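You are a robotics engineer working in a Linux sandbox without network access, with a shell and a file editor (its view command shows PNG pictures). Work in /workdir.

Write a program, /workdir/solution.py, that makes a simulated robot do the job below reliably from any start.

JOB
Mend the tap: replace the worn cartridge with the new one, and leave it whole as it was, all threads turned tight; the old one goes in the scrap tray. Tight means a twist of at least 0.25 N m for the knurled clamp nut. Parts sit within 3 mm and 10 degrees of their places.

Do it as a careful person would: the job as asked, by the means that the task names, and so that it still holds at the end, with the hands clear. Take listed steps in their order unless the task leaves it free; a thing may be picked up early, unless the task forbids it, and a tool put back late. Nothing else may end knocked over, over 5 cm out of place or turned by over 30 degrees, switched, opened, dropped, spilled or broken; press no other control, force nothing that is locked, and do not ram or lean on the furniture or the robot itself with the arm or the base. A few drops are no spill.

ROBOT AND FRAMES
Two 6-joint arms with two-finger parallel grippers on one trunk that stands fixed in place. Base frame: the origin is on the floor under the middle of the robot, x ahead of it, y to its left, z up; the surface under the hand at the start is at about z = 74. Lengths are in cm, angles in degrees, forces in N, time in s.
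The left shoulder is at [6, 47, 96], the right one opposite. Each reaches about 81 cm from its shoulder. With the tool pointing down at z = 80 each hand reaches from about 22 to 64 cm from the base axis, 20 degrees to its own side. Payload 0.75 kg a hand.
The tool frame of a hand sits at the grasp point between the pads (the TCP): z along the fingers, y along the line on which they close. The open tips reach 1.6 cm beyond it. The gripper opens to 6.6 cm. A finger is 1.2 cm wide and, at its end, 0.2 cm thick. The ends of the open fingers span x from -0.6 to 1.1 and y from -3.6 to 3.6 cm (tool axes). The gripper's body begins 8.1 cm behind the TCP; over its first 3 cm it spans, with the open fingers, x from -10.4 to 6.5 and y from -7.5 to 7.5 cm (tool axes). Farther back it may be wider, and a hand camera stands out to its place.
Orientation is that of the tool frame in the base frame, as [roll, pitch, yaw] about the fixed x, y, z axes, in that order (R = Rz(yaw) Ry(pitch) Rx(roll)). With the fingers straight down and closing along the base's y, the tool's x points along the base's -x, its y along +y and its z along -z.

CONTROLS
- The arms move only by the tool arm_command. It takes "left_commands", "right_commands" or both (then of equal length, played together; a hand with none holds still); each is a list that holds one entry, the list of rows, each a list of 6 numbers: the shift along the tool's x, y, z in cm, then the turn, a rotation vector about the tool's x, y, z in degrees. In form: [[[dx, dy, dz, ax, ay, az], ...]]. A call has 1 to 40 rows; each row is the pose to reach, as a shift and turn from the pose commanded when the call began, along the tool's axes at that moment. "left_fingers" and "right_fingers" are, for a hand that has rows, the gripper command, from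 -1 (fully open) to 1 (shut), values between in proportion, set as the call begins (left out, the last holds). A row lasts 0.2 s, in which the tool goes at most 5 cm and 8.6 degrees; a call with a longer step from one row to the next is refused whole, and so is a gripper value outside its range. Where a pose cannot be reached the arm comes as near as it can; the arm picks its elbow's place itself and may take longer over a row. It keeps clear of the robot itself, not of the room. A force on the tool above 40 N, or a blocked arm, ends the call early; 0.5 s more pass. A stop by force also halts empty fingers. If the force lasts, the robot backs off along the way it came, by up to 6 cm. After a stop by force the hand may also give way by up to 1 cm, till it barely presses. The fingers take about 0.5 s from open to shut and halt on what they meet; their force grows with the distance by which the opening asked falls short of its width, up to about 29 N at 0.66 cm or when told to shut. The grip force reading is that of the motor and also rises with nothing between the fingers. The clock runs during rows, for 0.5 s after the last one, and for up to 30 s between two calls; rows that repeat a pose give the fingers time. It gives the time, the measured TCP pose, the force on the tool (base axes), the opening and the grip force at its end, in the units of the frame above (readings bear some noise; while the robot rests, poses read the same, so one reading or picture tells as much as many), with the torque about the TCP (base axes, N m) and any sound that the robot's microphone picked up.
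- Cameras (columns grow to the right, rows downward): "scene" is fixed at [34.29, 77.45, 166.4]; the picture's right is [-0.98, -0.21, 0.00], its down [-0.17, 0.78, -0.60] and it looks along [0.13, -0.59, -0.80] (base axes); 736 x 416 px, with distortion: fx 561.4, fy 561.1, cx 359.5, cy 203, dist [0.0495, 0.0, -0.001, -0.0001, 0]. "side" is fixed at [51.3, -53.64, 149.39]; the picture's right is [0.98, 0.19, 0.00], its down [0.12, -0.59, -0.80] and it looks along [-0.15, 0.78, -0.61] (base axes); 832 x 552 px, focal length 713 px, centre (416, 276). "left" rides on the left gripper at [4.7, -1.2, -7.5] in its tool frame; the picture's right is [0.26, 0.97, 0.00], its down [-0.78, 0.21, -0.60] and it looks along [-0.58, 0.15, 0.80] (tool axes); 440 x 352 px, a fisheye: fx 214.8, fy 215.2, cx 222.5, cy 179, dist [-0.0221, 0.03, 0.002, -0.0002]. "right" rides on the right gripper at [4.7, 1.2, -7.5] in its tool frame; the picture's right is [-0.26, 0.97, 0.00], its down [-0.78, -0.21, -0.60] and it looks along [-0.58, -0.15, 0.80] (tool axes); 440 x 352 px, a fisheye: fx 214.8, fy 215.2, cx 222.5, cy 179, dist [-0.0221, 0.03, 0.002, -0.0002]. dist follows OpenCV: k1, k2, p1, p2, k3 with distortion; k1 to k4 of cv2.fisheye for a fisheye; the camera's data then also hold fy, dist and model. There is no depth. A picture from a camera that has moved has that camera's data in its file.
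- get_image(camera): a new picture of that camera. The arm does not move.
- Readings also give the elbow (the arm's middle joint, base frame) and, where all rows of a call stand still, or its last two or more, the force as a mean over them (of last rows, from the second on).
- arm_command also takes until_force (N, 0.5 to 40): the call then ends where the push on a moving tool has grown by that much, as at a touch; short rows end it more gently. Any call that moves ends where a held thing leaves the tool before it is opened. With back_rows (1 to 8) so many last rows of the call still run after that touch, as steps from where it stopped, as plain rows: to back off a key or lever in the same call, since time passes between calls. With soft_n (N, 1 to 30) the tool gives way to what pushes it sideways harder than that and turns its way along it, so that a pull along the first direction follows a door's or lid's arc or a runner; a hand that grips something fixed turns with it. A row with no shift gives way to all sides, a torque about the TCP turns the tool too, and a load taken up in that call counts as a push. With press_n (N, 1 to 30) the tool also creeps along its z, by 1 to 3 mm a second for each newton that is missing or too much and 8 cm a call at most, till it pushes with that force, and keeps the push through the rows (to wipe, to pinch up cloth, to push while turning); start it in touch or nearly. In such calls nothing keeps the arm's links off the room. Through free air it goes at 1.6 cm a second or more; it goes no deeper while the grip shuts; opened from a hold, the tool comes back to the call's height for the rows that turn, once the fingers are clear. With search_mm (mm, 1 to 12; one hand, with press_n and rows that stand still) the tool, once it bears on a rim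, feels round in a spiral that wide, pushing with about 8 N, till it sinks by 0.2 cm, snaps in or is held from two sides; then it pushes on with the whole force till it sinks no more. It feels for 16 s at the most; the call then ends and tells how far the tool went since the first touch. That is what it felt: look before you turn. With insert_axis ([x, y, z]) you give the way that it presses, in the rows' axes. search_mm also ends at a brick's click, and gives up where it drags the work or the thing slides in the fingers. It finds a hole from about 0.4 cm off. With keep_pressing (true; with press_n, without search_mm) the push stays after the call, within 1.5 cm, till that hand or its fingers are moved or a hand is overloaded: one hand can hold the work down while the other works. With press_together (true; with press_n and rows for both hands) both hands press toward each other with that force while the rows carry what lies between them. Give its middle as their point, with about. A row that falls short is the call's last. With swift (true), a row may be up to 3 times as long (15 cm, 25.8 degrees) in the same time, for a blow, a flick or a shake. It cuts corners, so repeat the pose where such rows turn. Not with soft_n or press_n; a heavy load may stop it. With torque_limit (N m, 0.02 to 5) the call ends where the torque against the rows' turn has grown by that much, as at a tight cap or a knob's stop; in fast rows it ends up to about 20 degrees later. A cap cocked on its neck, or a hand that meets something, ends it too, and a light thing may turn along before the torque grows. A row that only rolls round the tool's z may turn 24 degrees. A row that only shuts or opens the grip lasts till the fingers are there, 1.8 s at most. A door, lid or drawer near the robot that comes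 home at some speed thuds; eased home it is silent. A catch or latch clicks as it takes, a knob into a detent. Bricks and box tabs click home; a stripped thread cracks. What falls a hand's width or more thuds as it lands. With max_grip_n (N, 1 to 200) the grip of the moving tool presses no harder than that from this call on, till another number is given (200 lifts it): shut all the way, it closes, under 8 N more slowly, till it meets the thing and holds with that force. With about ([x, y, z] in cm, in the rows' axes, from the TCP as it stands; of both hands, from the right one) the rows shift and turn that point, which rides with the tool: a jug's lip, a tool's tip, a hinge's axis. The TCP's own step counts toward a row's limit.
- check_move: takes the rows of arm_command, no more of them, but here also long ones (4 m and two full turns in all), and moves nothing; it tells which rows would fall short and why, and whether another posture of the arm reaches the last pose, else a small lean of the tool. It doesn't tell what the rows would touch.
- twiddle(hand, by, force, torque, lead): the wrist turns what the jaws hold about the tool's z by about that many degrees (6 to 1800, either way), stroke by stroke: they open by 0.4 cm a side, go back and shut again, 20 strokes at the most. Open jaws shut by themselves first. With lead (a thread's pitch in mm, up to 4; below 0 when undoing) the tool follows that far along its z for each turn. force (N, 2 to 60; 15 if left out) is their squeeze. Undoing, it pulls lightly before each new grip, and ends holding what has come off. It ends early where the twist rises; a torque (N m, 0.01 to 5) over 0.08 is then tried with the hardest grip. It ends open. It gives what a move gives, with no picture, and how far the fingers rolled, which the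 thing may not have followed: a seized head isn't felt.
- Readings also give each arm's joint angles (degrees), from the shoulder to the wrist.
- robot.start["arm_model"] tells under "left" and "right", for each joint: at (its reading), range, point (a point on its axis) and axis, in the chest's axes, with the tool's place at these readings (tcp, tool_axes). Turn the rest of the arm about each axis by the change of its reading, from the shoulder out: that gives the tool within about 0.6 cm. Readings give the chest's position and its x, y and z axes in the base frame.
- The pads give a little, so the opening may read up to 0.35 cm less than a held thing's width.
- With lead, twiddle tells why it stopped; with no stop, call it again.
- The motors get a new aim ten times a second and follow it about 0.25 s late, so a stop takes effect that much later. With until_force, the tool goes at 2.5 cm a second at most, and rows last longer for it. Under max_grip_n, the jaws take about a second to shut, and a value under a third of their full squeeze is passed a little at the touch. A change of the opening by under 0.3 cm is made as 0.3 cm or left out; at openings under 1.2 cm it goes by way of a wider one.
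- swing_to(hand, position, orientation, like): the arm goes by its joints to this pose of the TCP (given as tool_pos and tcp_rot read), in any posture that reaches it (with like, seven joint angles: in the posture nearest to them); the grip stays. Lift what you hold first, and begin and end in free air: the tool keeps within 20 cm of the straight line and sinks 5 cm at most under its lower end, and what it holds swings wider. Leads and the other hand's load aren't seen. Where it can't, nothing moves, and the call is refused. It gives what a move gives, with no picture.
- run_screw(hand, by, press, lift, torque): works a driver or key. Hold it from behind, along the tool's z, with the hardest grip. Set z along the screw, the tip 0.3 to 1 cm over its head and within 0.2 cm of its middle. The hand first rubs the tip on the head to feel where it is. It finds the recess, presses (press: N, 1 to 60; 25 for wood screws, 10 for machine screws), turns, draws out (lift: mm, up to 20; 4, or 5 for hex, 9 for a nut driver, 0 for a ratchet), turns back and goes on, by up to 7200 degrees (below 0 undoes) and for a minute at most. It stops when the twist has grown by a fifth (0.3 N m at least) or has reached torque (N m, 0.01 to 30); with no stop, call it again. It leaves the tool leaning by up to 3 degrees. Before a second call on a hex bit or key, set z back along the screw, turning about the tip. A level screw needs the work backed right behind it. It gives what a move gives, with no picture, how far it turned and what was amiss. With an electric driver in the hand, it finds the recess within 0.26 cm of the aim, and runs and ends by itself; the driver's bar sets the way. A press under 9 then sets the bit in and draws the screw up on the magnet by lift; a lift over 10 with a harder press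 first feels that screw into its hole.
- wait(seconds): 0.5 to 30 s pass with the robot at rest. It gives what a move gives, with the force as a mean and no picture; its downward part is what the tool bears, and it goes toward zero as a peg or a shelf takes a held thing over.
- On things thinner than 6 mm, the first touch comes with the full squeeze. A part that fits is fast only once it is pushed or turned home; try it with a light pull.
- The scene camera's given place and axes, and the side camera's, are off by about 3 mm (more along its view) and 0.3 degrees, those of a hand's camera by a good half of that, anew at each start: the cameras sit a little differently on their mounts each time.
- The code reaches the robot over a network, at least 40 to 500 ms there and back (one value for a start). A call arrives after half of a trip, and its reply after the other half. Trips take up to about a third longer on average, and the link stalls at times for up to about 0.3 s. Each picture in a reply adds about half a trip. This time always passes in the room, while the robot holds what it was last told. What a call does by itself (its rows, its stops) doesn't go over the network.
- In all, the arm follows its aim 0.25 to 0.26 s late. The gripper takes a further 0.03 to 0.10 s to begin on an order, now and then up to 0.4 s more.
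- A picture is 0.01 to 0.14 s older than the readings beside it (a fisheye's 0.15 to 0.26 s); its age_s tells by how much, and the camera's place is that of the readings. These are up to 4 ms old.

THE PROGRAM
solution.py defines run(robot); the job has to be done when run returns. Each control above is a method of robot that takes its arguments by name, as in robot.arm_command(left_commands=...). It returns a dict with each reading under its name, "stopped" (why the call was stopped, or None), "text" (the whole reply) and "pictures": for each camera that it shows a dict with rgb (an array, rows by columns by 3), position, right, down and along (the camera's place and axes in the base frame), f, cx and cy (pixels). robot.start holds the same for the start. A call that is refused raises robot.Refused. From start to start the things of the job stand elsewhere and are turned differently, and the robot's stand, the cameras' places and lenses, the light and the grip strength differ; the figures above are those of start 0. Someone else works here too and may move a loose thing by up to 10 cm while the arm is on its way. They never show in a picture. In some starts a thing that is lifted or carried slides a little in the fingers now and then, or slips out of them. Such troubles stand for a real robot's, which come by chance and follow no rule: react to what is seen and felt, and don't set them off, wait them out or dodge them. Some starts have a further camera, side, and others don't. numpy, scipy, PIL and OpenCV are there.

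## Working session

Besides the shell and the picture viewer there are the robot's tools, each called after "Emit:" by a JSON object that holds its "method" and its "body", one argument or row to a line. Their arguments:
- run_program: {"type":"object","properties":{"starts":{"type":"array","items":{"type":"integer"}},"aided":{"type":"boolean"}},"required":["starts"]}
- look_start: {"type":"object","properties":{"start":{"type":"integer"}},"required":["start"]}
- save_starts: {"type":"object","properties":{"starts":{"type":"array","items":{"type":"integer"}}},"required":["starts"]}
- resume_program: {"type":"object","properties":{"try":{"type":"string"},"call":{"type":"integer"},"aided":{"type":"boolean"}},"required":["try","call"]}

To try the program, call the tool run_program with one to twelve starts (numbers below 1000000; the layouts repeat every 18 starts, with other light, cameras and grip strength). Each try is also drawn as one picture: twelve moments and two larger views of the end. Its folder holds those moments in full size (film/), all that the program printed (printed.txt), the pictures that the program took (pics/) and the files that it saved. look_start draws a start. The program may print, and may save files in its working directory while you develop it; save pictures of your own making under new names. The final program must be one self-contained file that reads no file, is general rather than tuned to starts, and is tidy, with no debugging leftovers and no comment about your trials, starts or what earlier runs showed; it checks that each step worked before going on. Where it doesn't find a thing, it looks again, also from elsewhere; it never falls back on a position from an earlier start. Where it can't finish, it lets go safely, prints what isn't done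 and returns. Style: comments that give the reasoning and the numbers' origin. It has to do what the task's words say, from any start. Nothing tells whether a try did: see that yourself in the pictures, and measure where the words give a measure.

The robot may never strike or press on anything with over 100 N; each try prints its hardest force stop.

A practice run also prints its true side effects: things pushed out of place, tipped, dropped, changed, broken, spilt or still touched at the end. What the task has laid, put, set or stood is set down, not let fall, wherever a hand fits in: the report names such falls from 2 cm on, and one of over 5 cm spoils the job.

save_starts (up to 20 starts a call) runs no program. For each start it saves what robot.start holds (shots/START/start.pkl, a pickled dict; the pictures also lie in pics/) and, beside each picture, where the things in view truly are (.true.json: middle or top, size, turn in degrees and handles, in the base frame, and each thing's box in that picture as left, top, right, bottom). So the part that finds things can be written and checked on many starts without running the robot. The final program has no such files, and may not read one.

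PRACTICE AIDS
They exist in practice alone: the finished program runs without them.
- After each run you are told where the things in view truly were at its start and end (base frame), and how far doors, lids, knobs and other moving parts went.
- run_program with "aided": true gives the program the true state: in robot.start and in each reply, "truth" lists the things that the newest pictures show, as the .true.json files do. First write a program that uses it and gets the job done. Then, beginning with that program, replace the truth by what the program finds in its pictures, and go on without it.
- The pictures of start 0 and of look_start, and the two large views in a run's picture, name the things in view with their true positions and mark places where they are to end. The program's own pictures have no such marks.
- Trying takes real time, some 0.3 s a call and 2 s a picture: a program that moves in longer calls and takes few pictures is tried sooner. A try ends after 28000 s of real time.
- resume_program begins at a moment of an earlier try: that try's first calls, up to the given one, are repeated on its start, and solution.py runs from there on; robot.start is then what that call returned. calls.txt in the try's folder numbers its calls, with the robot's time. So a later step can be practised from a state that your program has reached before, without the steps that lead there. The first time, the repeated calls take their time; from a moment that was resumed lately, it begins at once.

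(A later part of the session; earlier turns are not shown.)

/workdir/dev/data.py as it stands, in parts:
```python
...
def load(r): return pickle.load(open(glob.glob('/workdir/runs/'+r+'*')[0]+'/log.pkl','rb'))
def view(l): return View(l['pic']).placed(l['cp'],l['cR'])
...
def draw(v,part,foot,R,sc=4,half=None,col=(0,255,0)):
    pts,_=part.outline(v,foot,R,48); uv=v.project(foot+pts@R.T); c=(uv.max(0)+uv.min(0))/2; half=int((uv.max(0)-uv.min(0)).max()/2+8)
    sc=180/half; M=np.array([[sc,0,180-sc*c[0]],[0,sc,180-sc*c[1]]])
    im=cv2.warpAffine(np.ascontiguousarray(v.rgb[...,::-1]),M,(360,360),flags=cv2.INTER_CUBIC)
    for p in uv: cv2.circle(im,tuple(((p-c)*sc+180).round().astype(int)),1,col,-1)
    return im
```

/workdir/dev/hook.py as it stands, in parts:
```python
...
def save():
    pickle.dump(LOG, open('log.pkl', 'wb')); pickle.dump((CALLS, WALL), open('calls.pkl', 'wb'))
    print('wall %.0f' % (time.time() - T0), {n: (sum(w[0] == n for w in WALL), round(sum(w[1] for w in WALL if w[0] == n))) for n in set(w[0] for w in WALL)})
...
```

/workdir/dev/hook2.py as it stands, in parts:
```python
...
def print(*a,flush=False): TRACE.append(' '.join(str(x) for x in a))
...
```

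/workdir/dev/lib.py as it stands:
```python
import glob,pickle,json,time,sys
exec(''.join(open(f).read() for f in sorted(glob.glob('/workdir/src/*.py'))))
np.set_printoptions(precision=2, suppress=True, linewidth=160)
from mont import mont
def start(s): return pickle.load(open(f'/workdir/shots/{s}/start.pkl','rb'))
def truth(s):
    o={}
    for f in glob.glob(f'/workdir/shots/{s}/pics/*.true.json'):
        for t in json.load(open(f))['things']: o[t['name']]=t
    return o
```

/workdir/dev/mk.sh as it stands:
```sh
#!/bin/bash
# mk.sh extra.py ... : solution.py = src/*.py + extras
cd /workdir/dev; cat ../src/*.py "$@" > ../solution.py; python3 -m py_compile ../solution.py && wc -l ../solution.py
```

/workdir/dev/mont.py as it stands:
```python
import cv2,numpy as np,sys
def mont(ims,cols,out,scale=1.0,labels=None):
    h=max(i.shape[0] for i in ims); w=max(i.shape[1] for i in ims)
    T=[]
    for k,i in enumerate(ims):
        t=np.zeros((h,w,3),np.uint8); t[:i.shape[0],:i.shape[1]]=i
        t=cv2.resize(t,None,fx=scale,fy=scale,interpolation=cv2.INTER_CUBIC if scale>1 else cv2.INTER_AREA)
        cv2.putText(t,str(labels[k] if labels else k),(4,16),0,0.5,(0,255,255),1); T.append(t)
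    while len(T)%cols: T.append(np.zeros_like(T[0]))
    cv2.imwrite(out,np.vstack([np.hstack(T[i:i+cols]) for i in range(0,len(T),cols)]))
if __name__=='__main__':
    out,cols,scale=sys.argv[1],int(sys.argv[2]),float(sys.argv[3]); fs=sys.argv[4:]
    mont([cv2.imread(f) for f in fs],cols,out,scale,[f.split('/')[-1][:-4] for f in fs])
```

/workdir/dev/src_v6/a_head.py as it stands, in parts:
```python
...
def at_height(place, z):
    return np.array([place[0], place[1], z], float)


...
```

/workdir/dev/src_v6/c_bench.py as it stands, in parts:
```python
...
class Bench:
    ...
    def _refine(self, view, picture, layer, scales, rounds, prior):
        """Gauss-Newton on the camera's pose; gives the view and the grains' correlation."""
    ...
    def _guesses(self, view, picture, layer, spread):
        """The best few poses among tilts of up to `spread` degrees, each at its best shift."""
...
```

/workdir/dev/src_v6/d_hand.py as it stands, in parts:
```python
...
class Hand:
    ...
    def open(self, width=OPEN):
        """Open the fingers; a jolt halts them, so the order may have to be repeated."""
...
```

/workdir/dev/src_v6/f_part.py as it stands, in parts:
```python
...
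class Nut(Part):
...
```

View /workdir/v/a.png

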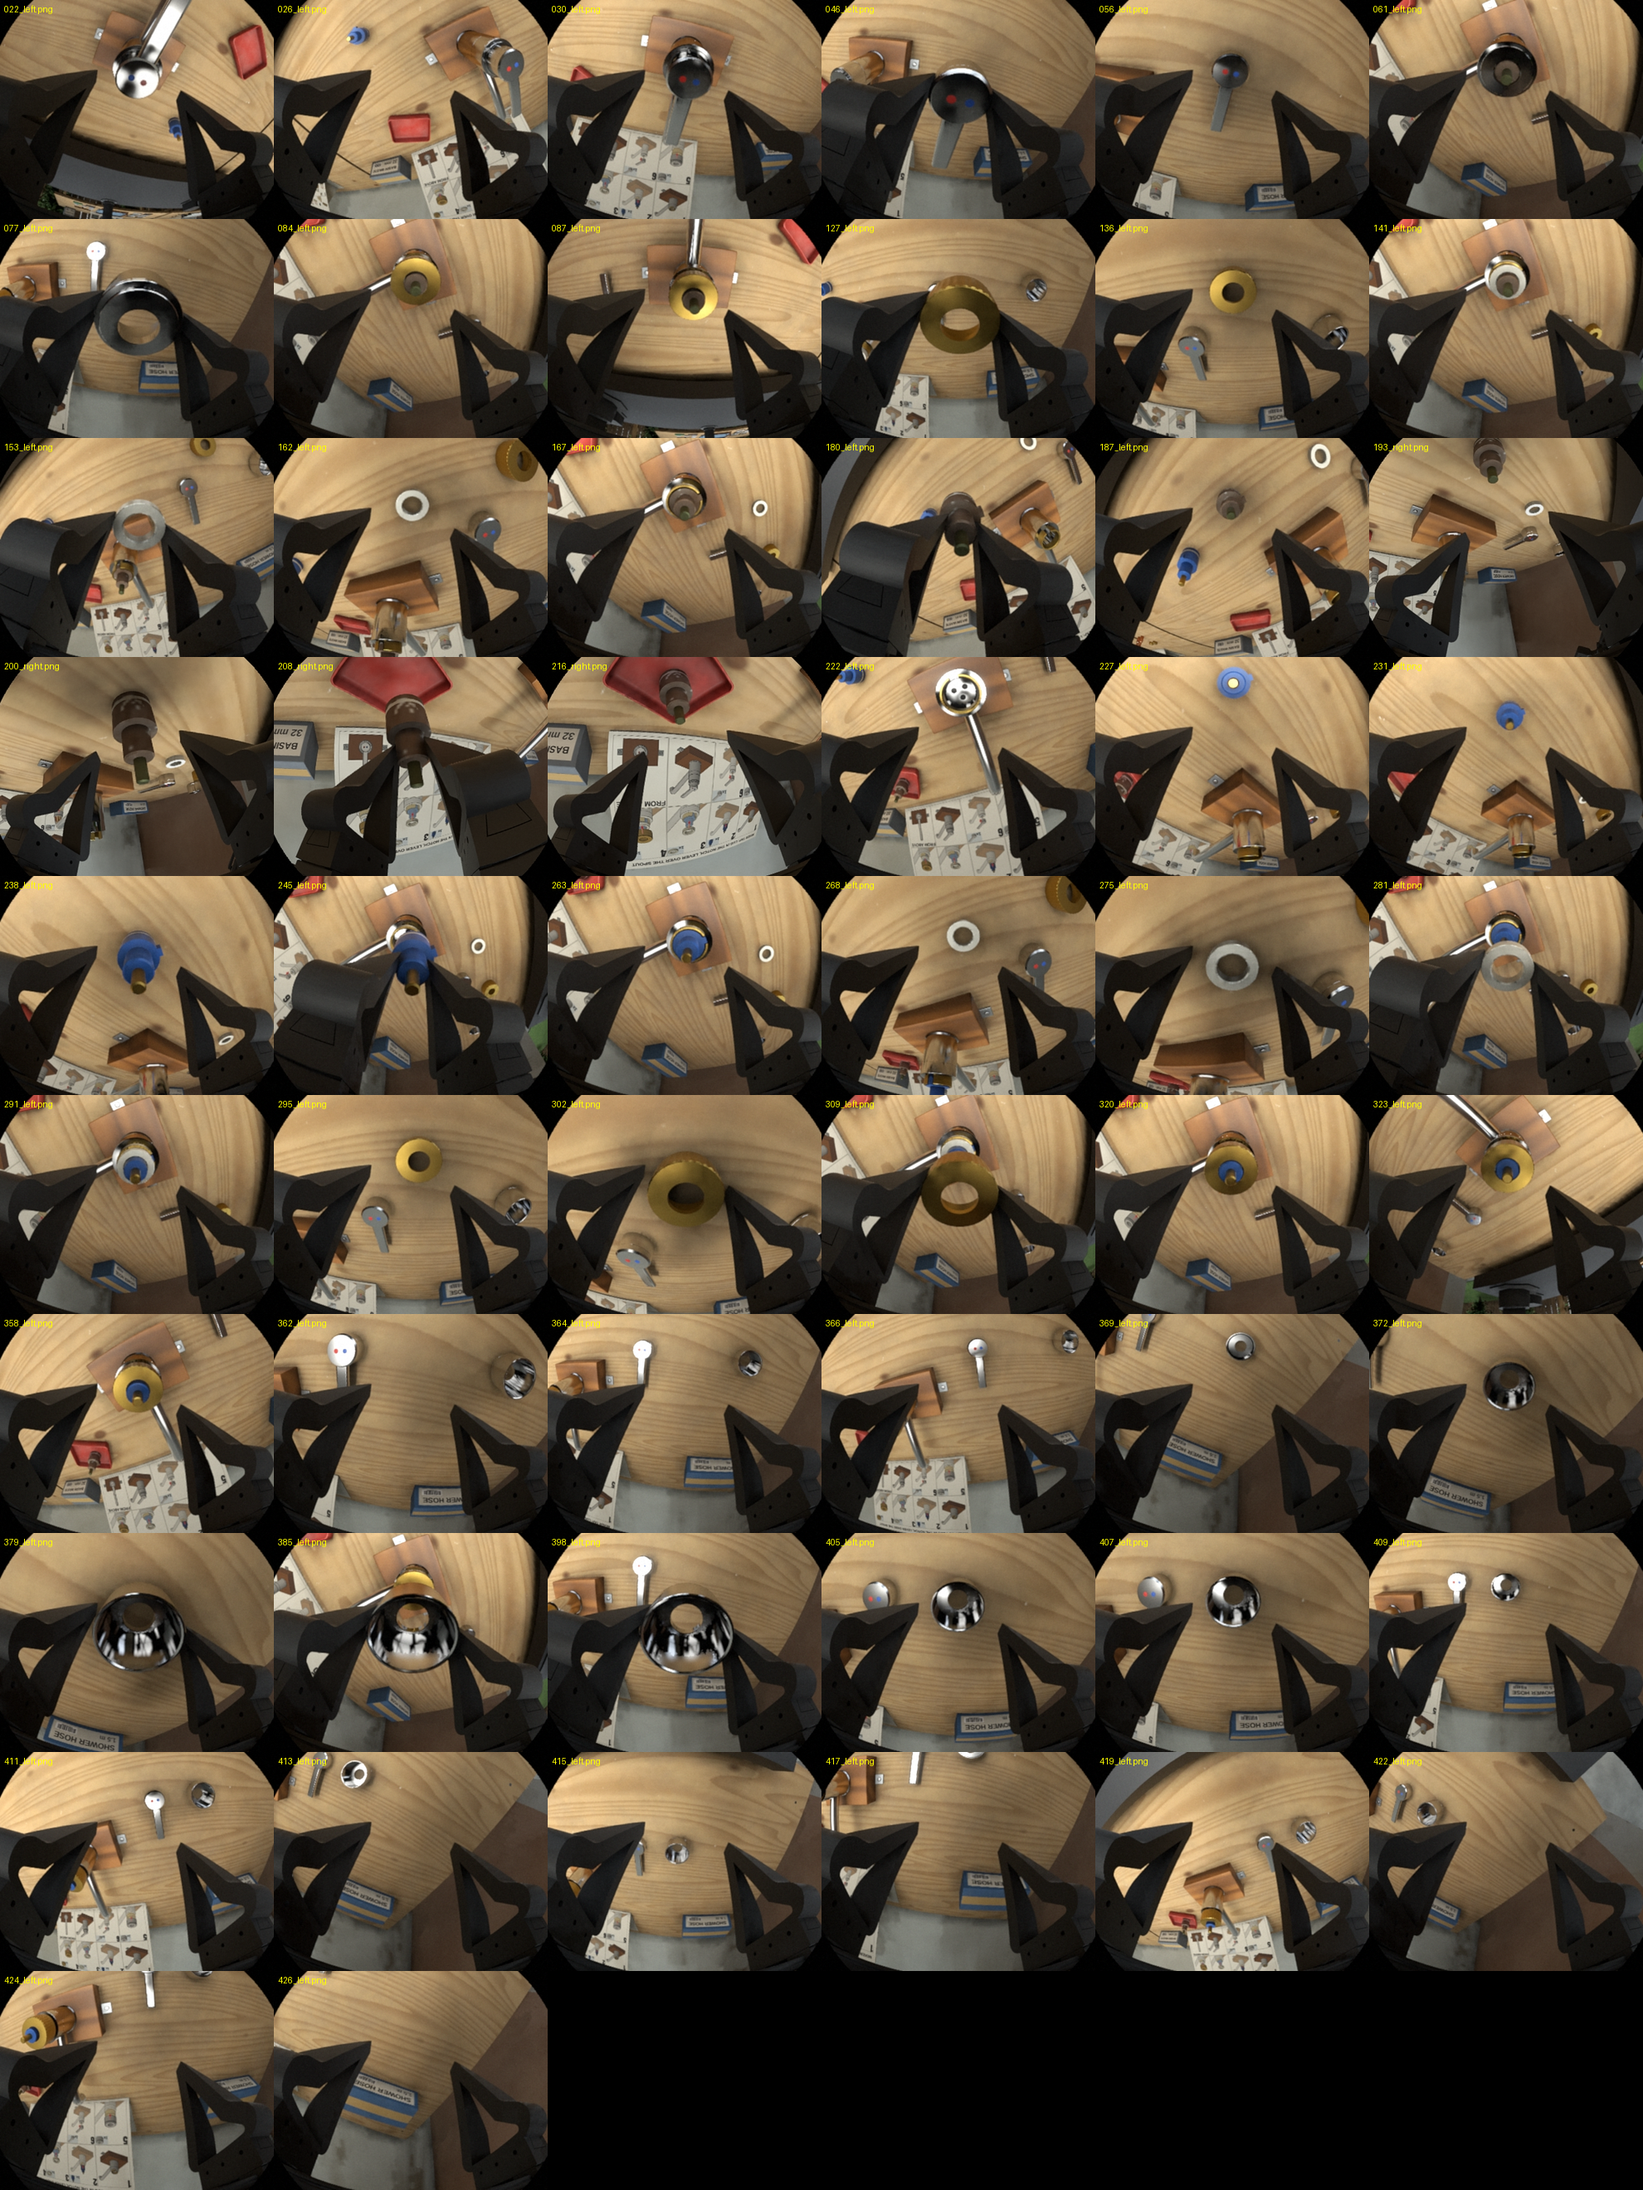

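```bash
cd /workdir; python3 - <<'E'
from PIL import Image, ImageDraw
ids=[88,90,288,321,348,350,385,391,465,501,507,616,726,841]
W=Image.new('RGB',(400*5,400*3))
for i,n in enumerate(ids):
    im=Image.open(f'runs/039_start63/pics/{n:03d}_left.png').convert('RGB').crop((130,20,330,220)).resize((400,400),Image.LANCZOS); ImageDraw.Draw(im).text((5,5),str(n),fill=(255,255,0)); W.paste(im,(400*(i%5),400*(i//5)))
W.save('v/a.png')
E
dev/mk.sh hook.py hook2.py
```

```text
1858 ../solution.py
```

View /workdir/v/a.png

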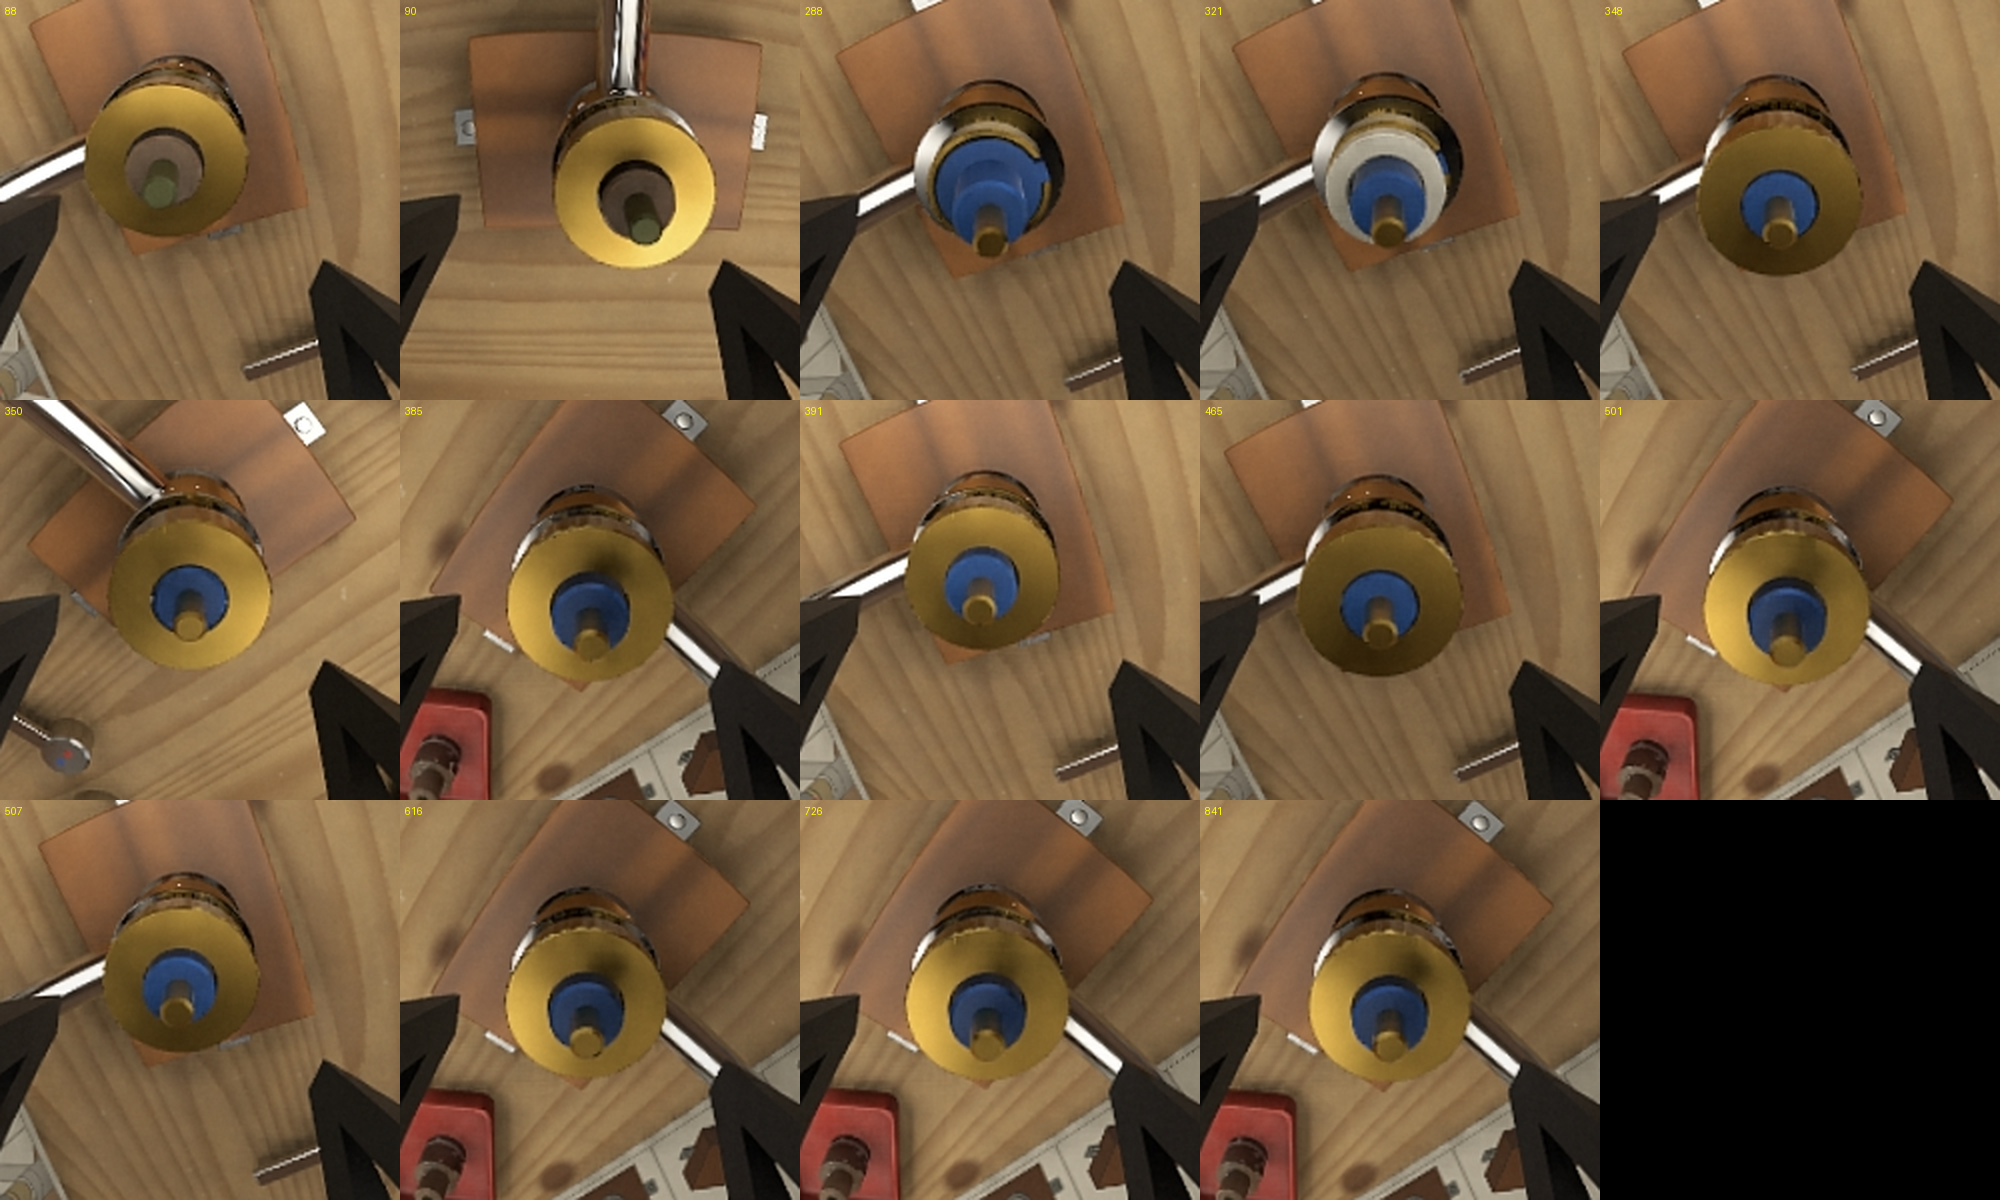

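Emit:
{"method": "run_program", "body": {
  "starts": [63,65,66,58],
  "aided": true
}}

```text
start 63: the program ran to its end; ended at 2175 s after 1164 calls; force stops 0; side effects: none; picture: runs/040_start63/film.png
truly, at the start (base frame, cm): new cartridge middle [46.9, -19.4, 77.6], turned -151.0 degrees; chrome shroud middle [49.0, 15.0, 87.0], turned -90.0 degrees; tap lever middle [52.6, 15.0, 90.2], turned -90.0 degrees; mixer scrap top [49.6, -5.9, 74.4], turned 120.0 degrees; scrap tray middle [49.6, -5.9, 75.2], turned 120.0 degrees
truly, at the end (base frame, cm): new cartridge middle [48.9, 15.0, 86.9], turned -92.0 degrees; knurled clamp nut middle [49.0, 15.0, 86.8], turned 91.0 degrees; chrome shroud middle [36.1, 40.1, 75.9], turned -158.0 degrees; tap lever middle [45.2, 32.4, 75.3], turned -98.0 degrees; worn cartridge middle [50.3, -5.4, 78.0], turned 143.0 degrees; mixer scrap top [49.6, -5.9, 74.4], turned 120.0 degrees
the pressure ring is not between the fingers; trying again
the clamp nut does not sit right; trying again
the clamp nut does not sit right; trying again
the clamp nut does not sit right; trying again
the clamp nut does not sit right; trying again
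the clamp nut does not sit right; trying again
the clamp nut does not sit right; trying again
the clamp nut does not sit right; trying again
the clamp nut does not sit right; trying again
Stopped: the clamp nut could not be handled.  Not done: fitting the clamp nut, fitting the shroud, fitting the

start 65: the program ran to its end; ended at 930 s after 470 calls; force stops 0; side effects: none; picture: runs/040_start65/film.png
truly, at the start (base frame, cm): new cartridge middle [58.3, 11.7, 77.6], turned -111.0 degrees; chrome shroud middle [49.0, 25.0, 87.0], turned -90.0 degrees; tap lever middle [52.6, 25.0, 90.2], turned -90.0 degrees; mixer scrap top [47.0, -2.1, 74.4], turned -79.0 degrees; scrap tray middle [47.0, -2.1, 75.2], turned -79.0 degrees
truly, at the end (base frame, cm): new cartridge middle [48.9, 25.0, 86.9], turned -90.0 degrees; chrome shroud middle [49.0, 25.0, 87.0], turned -93.0 degrees; tap lever middle [52.6, 25.0, 90.2], turned -90.0 degrees; worn cartridge middle [47.7, -1.0, 78.0], turned -126.0 degrees; mixer scrap top [47.0, -2.1, 74.4], turned -79.0 degrees
the worn cartridge slipped; trying again
the worn cartridge has fallen over; trying again
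The tap is mended, and the worn cartridge is in the scrap tray.

start 66: the program ran to its end; ended at 715 s after 376 calls; force stops 0; side effects: none; picture: runs/040_start66/film.png
truly, at the start (base frame, cm): new cartridge middle [35.8, -1.0, 77.6], turned 3.0 degrees; chrome shroud middle [49.0, 25.0, 87.0], turned -90.0 degrees; tap lever middle [52.6, 25.0, 90.2], turned -90.0 degrees; mixer scrap top [53.5, 7.1, 74.4], turned -39.0 degrees; scrap tray middle [53.5, 7.1, 75.2], turned -39.0 degrees
truly, at the end (base frame, cm): new cartridge middle [48.9, 25.0, 86.9], turned -90.0 degrees; chrome shroud middle [49.0, 25.0, 87.0], turned -94.0 degrees; tap lever middle [52.5, 25.0, 90.2], turned -90.0 degrees; worn cartridge middle [52.2, 8.6, 78.0], turned 173.0 degrees; mixer scrap top [53.5, 7.1, 74.4], turned -39.0 degrees
The tap is mended, and the worn cartridge is in the scrap tray.

start 58: the program ran to its end; ended at 721 s after 391 calls; force stops 0; side effects: none; picture: runs/040_start58/film.png
truly, at the start (base frame, cm): new cartridge middle [39.7, -3.1, 77.6], turned 104.0 degrees; chrome shroud middle [49.0, 15.0, 87.0], turned -90.0 degrees; tap lever middle [52.6, 15.0, 90.2], turned -90.0 degrees; mixer scrap top [52.0, -6.2, 74.4], turned 140.0 degrees; scrap tray middle [52.0, -6.2, 75.2], turned 140.0 degrees
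truly, at the end (base frame, cm): new cartridge middle [48.9, 15.0, 86.9], turned -88.0 degrees; chrome shroud middle [49.0, 15.0, 87.0], turned -88.0 degrees; tap lever middle [52.6, 15.0, 90.2], turned -90.0 degrees; worn cartridge middle [52.7, -5.7, 78.0], turned 141.0 degrees; mixer scrap top [52.0, -6.2, 74.4], turned 140.0 degrees
The tap is mended, and the worn cartridge is in the scrap tray.
```

```bash
cd /workdir; grep -A1 "check_seat clamp" runs/040_start63/trace.txt | grep -v "^--" | cut -c1-150 | head -40; grep "fit .* clamp" runs/040_start63/trace.txt | head -8 | cut -c1-150; grep "look .* score" runs/040_start63/trace.txt | head -20
```

```text
> check_seat clamp nut n 315 t 593 wall 683
    fit 45 clamp nu q 0.79 [49.24 15.34 85.92] d [ 0.02  0.07 -0.08] tilt 0.3 yaw -70.7 T [49.0, 15.0] y-15 t0 z86.1
> check_seat clamp nut n 360 t 675 wall 786
    fit 47 clamp nu q 0.57 [49.27 15.21 86.26] d [ 0.05 -0.06  0.34] tilt 0.1 yaw -70.7 T [49.0, 15.0] y-20 t0 z85.5
> check_seat clamp nut n 434 t 820 wall 971
    fit 55 clamp nu q 0.76 [49.24 15.31 85.89] d [0.02 0.04 0.34] tilt 0.3 yaw -142.7 T [49.0, 15.0] y51 t0 z86.1
> check_seat clamp nut n 469 t 892 wall 1060
    fit 57 clamp nu q 0.49 [49.18 15.21 86.39] d [-0.04 -0.06  0.5 ] tilt 0.2 yaw -142.7 T [49.0, 15.0] y47 t0 z85.5
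> check_seat clamp nut n 547 t 1035 wall 1233
    fit 65 clamp nu q 0.74 [49.24 15.29 85.93] d [0.02 0.02 0.29] tilt 0.2 yaw 147.6 T [49.0, 15.0] y120 t0 z86.1
> check_seat clamp nut n 587 t 1113 wall 1323
    fit 67 clamp nu q 0.48 [49.31 15.07 86.61] d [ 0.09 -0.2   0.68] tilt 1.1 yaw 147.6 T [49.0, 15.0] y114 t0 z85.5
> check_seat clamp nut n 664 t 1248 wall 1491
    fit 75 clamp nu q 0.81 [49.23 15.31 85.99] d [0.01 0.04 0.07] tilt 0.4 yaw 76.8 T [49.0, 15.0] y-172 t0 z86.1
> check_seat clamp nut n 704 t 1324 wall 1599
    fit 77 clamp nu q 0.54 [49.21 15.23 86.35] d [-0.01 -0.04  0.37] tilt 0.1 yaw 76.8 T [49.0, 15.0] y180 t0 z85.5
> check_seat clamp nut n 781 t 1467 wall 1797
    fit 85 clamp nu q 0.75 [49.23 15.32 85.92] d [0.01 0.05 0.11] tilt 0.3 yaw 6.2 T [49.0, 15.0] y-106 t0 z86.1
> check_seat clamp nut n 815 t 1538 wall 1893
    fit 87 clamp nu q 0.51 [49.27 15.08 86.66] d [ 0.05 -0.19  0.74] tilt 0.9 yaw 6.2 T [49.0, 15.0] y-112 t0 z85.5
> check_seat clamp nut n 893 t 1674 wall 2071
    fit 95 clamp nu q 0.78 [49.23 15.3  85.96] d [0.01 0.03 0.03] tilt 0.3 yaw -63.8 T [49.0, 15.0] y-38 t0 z86.1
> check_seat clamp nut n 929 t 1747 wall 2166
    fit 97 clamp nu q 0.40 [49.2  15.24 86.42] d [-0.02 -0.03  0.46] tilt 0.2 yaw -63.8 T [49.0, 15.0] y-45 t0 z85.5
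> check_seat clamp nut n 1006 t 1881 wall 2348
    fit 105 clamp nu q 0.77 [49.23 15.3  85.93] d [0.01 0.03 0.16] tilt 0.3 yaw -134.0 T [49.0, 15.0] y30 t0 z86.1
> check_seat clamp nut n 1041 t 1952 wall 2446
    fit 107 clamp nu q 0.39 [49.2  15.2  86.38] d [-0.02 -0.07  0.46] tilt 0.1 yaw -134.0 T [49.0, 15.0] y24 t0 z85.5
> check_seat clamp nut n 1115 t 2083 wall 2608
    fit 115 clamp nu q 0.79 [49.24 15.32 85.91] d [ 0.02  0.05 -0.  ] tilt 0.4 yaw 155.9 T [49.0, 15.0] y98 t0 z86.1
> check_seat clamp nut n 1160 t 2165 wall 2717
    fit 117 clamp nu q 0.54 [49.23 15.19 86.27] d [ 0.01 -0.08  0.36] tilt 0.2 yaw 155.9 T [49.0, 15.0] y91 t0 z85.5
    fit 11 clamp nu q 0.77 [49.24 15.28 85.42] d [ 0.05  0.03 -0.08] tilt 0.5 yaw -0.0 T [49.0, 15.0] y-90 t0 z85.5
    fit 13 clamp nu q 0.91 [48.31 41.4  92.99] d [-0.27  0.19 -0.12] tilt 0.2 yaw -132.7 T [48.6, 42.1] y-75 t3 z93.6
    fit 13 clamp nu q 0.93 [48.29 41.41 93.  ] d [-0.3   0.19 -0.1 ] tilt 0.6 yaw -132.7 T [48.6, 42.1] y-75 t3 z93.6
    fit 14 clamp nu q 0.70 [46.1  41.61 73.92] d [-0.04 -0.3  -0.08] tilt 0.4 yaw -132.2 T [46.1, 42.8] y-76 t0 z74.0
    fit 42 clamp nu q 0.64 [46.1  41.63 73.92] d [ 0.01  0.02 -0.08] tilt 0.3 yaw -132.2 T [46.1, 42.8] y-76 t0 z74.0
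    fit 43 clamp nu q 0.72 [46.24 41.62 73.78] d [ 0.13 -0.01 -0.14] tilt 0.7 yaw -132.2 T [46.1, 42.8] y-76 t0 z74.0
    fit 44 clamp nu q 0.90 [49.3  16.79 92.25] d [ 0.15  0.19 -0.17] tilt 2.7 yaw -69.2 T [49.1, 16.5] y-13 t1 z92.2
    fit 44 clamp nu q 0.95 [49.34 16.86 92.18] d [ 0.2   0.26 -0.24] tilt 2.6 yaw -69.2 T [49.1, 16.5] y-13 t1 z92.2
      look 0 left score 0.78 [-0.48  0.32  0.44] [-1.81 -4.92  0.05]
      look 1 left score 0.74 [-0.27  0.27  0.15] [-0.94 -5.    1.18]
      look 43 left score 0.79 [ 0.36 -1.34 -0.51] [ 1.68 -2.97  0.46]
      look 53 left score 0.79 [ 0.35 -1.34 -0.56] [ 1.65 -2.81  0.42]
      look 63 left score 0.79 [ 0.33 -1.32 -0.54] [ 1.64 -2.83  0.43]
      look 73 left score 0.78 [ 0.36 -1.38 -0.55] [ 1.76 -2.75  0.51]
      look 83 left score 0.78 [ 0.35 -1.34 -0.57] [ 1.67 -2.84  0.49]
      look 93 left score 0.79 [ 0.33 -1.33 -0.54] [ 1.73 -2.7   0.43]
      look 103 left score 0.79 [ 0.34 -1.33 -0.55] [ 1.63 -2.85  0.47]
      look 113 left score 0.79 [ 0.33 -1.37 -0.58] [ 1.74 -2.79  0.47]
```

```bash
cd /workdir; cat dev/data.py | head -60; cat dev/ed.py; cat dev/rs.py
```

```text
from lib import *
KEY={'ring':'pressure ring','nut':'knurled clamp nut','shroud':'chrome shroud','lever':'tap lever','worn':'worn cartridge','new':'new cartridge'}
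def load(r): return pickle.load(open(glob.glob('/workdir/runs/'+r+'*')[0]+'/log.pkl','rb'))
def view(l): return View(l['pic']).placed(l['cp'],l['cR'])
def true_foot(l,k):
    t=[t for t in (l['truth'] or []) if t['name']==KEY[k]]
    if not t: return None,None
    t=t[0]; c=np.array(t['centre'],float); H={'ring':1,'nut':2.6,'shroud':3.7,'lever':2.6}.get(k,7.3)
    if k=='lever': c=c-3.55*heading(t['yaw']+90)
    if k in('new','worn'): c=c-0.15*heading(t['yaw']-90)
    return at_height(c,sum(t['foot_top_z'])/2-H/2),t
def draw(v,part,foot,R,sc=4,half=None,col=(0,255,0)):
    pts,_=part.outline(v,foot,R,48); uv=v.project(foot+pts@R.T); c=(uv.max(0)+uv.min(0))/2; half=int((uv.max(0)-uv.min(0)).max()/2+8)
    sc=180/half; M=np.array([[sc,0,180-sc*c[0]],[0,sc,180-sc*c[1]]])
    im=cv2.warpAffine(np.ascontiguousarray(v.rgb[...,::-1]),M,(360,360),flags=cv2.INTER_CUBIC)
    for p in uv: cv2.circle(im,tuple(((p-c)*sc+180).round().astype(int)),1,col,-1)
    return im
def edit(p,*pairs):
    p='/workdir/src/'+p; s=open(p).read()
    for a,b in pairs:
        assert s.count(a)==1,(p,s.count(a),a)
        s=s.replace(a,b)
    open(p,'w').write(s)
import sys,glob,re,os
for run in sorted(sum((glob.glob('/workdir/runs/'+a+'*') for a in sys.argv[1:]),[])):
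    print('=====',run.split('/')[-1]); out=[]; step=''
    for l in open(run+('/trace.txt' if os.path.exists(run+'/trace.txt') else '/printed.txt')):
        l=l.rstrip()
        if l.startswith('>'):
            step=l; continue
        m=re.search(r' q (\d\.\d+)',l); s=l.strip()
        if m and float(m.group(1))>=0.5: continue
        if s.startswith(('look','wall','The tap is')) or 'torque grew' in s or 'sank and' in s or (s.startswith('grip') and 'None' not in s): continue
        if s.startswith('roll') and abs(float(s.split()[1]))>300: continue
        if s.startswith('press') and 'search' not in s: continue
        if s.startswith('grip') and 'None' not in s and s.split()[1:3]==['left','0']: continue
        if s.startswith('tray') and 'None' not in s: continue
        if s.startswith('mark') and float(s.split()[-1])>8: continue
        if s.startswith('roll') and abs(float(s.split()[3]))>300: continue
        if s.startswith('roll') and abs(float(s.split()[1]))<5:
            out.append(s.split()[3]+':'+s.split()[5]); continue
        if out: print('    tighten',len(out),out[-1]); out=[]
        if step and not s.startswith('zzz'): print(step[:40]); step=''
        print(re.sub(r'\| anchored.*foot','foot',l)[:150])
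```

```bash
cd /workdir/dev; cat lib.py; cat > t1.py <<'E'
from data import *
L=load('040_start63'); ims=[]
for i in (47,57,97,45):
    l=L[i]; v=view(l); name,foot,R,aside,height,tilt,q,f,Q=l['fits'][0]; part=Nut()
    print(i,'score',l['score'],'prior',foot,'got',q,f)
    slack=np.array([aside,aside,height,tilt,tilt])
    for g in part._guesses(v,foot,R,slack[:3]):
        r=part._refine(v,g[1],g[2],foot,slack); print('   guess %.2f'%g[0],g[1],'-> %.2f'%r[0],r[1])
    for z in (85.3,85.5,85.7):
        r=part._refine(v,at_height(foot,z),R,foot,slack); print('   from',z,'-> %.2f'%r[0],r[1])
    ims.append(np.vstack([draw(v,part,f,Q),draw(v,part,at_height(foot,85.45),R)]))
cv2.imwrite('/workdir/v/a.png',np.hstack(ims))
E
python3 t1.py
```

```text
import glob,pickle,json,time,sys
exec(''.join(open(f).read() for f in sorted(glob.glob('/workdir/src/*.py'))))
np.set_printoptions(precision=2, suppress=True, linewidth=160)
from mont import mont
def start(s): return pickle.load(open(f'/workdir/shots/{s}/start.pkl','rb'))
def truth(s):
    o={}
    for f in glob.glob(f'/workdir/shots/{s}/pics/*.true.json'):
        for t in json.load(open(f))['things']: o[t['name']]=t
    return o
47 score 0.9652410449140362 prior [49.22 15.27 85.92] got 0.5651879906654358 [49.27 15.21 86.26]
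   guess 0.48 [49.37 15.12 86.37] -> 0.50 [49.25 15.2  86.27]
   guess 0.44 [49.37 15.12 86.96] -> 0.48 [49.37 15.02 86.38]
   guess 0.38 [49.37 15.12 85.77] -> 0.57 [49.27 15.21 86.26]
   guess 0.26 [49.07 15.42 86.67] -> 0.52 [49.25 15.22 86.3 ]
   from 85.3 -> 0.34 [49.25 15.27 85.78]
   from 85.5 -> 0.36 [49.25 15.27 85.79]
   from 85.7 -> 0.36 [49.26 15.2  85.86]
57 score 0.9654664218670282 prior [49.22 15.27 85.89] got 0.4857204258441925 [49.18 15.21 86.39]
   guess 0.40 [49.22 15.12 86.62] -> 0.49 [49.18 15.21 86.39]
   guess 0.31 [49.22 15.12 86.03] -> 0.39 [49.19 15.22 86.17]
   guess 0.24 [49.22 15.42 87.05] -> 0.39 [49.22 15.29 86.6 ]
   guess 0.17 [49.37 15.12 84.87] -> 0.35 [49.26 15.22 85.53]
   from 85.3 -> 0.34 [49.25 15.21 85.54]
   from 85.5 -> 0.34 [49.26 15.22 85.54]
   from 85.7 -> 0.35 [49.25 15.21 85.54]
97 score 0.9671080903444319 prior [49.22 15.27 85.96] got 0.4033719003200531 [49.2  15.24 86.42]
   guess 0.43 [49.22 15.12 86.98] -> 0.40 [49.24 15.16 86.86]
   guess 0.38 [49.37 15.12 86.39] -> 0.35 [49.22 15.18 86.37]
   guess 0.23 [49.37 15.12 85.81] -> 0.40 [49.2  15.24 86.42]
   guess 0.15 [49.37 15.12 85.08] -> 0.39 [49.24 15.24 85.97]
   from 85.3 -> 0.34 [49.25 15.24 85.81]
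   from 85.5 -> 0.31 [49.2  15.23 85.74]
   from 85.7 -> 0.37 [49.24 15.27 86.23]
45 score 0.9151507955877741 prior [49.22 15.27 86.  ] got 0.7881464958190918 [49.24 15.34 85.92]
   guess 0.75 [49.22 15.27 86.  ] -> 0.77 [49.24 15.34 85.92]
   guess 0.65 [49.37 15.42 85.54] -> 0.79 [49.24 15.34 85.92]
   guess 0.63 [49.07 15.12 86.46] -> 0.77 [49.24 15.34 85.92]
   guess 0.40 [49.07 15.12 87.08] -> 0.52 [49.2  15.31 86.46]
   from 85.3 -> 0.80 [49.24 15.34 85.91]
   from 85.5 -> 0.78 [49.24 15.33 85.92]
   from 85.7 -> 0.80 [49.24 15.34 85.92]
```

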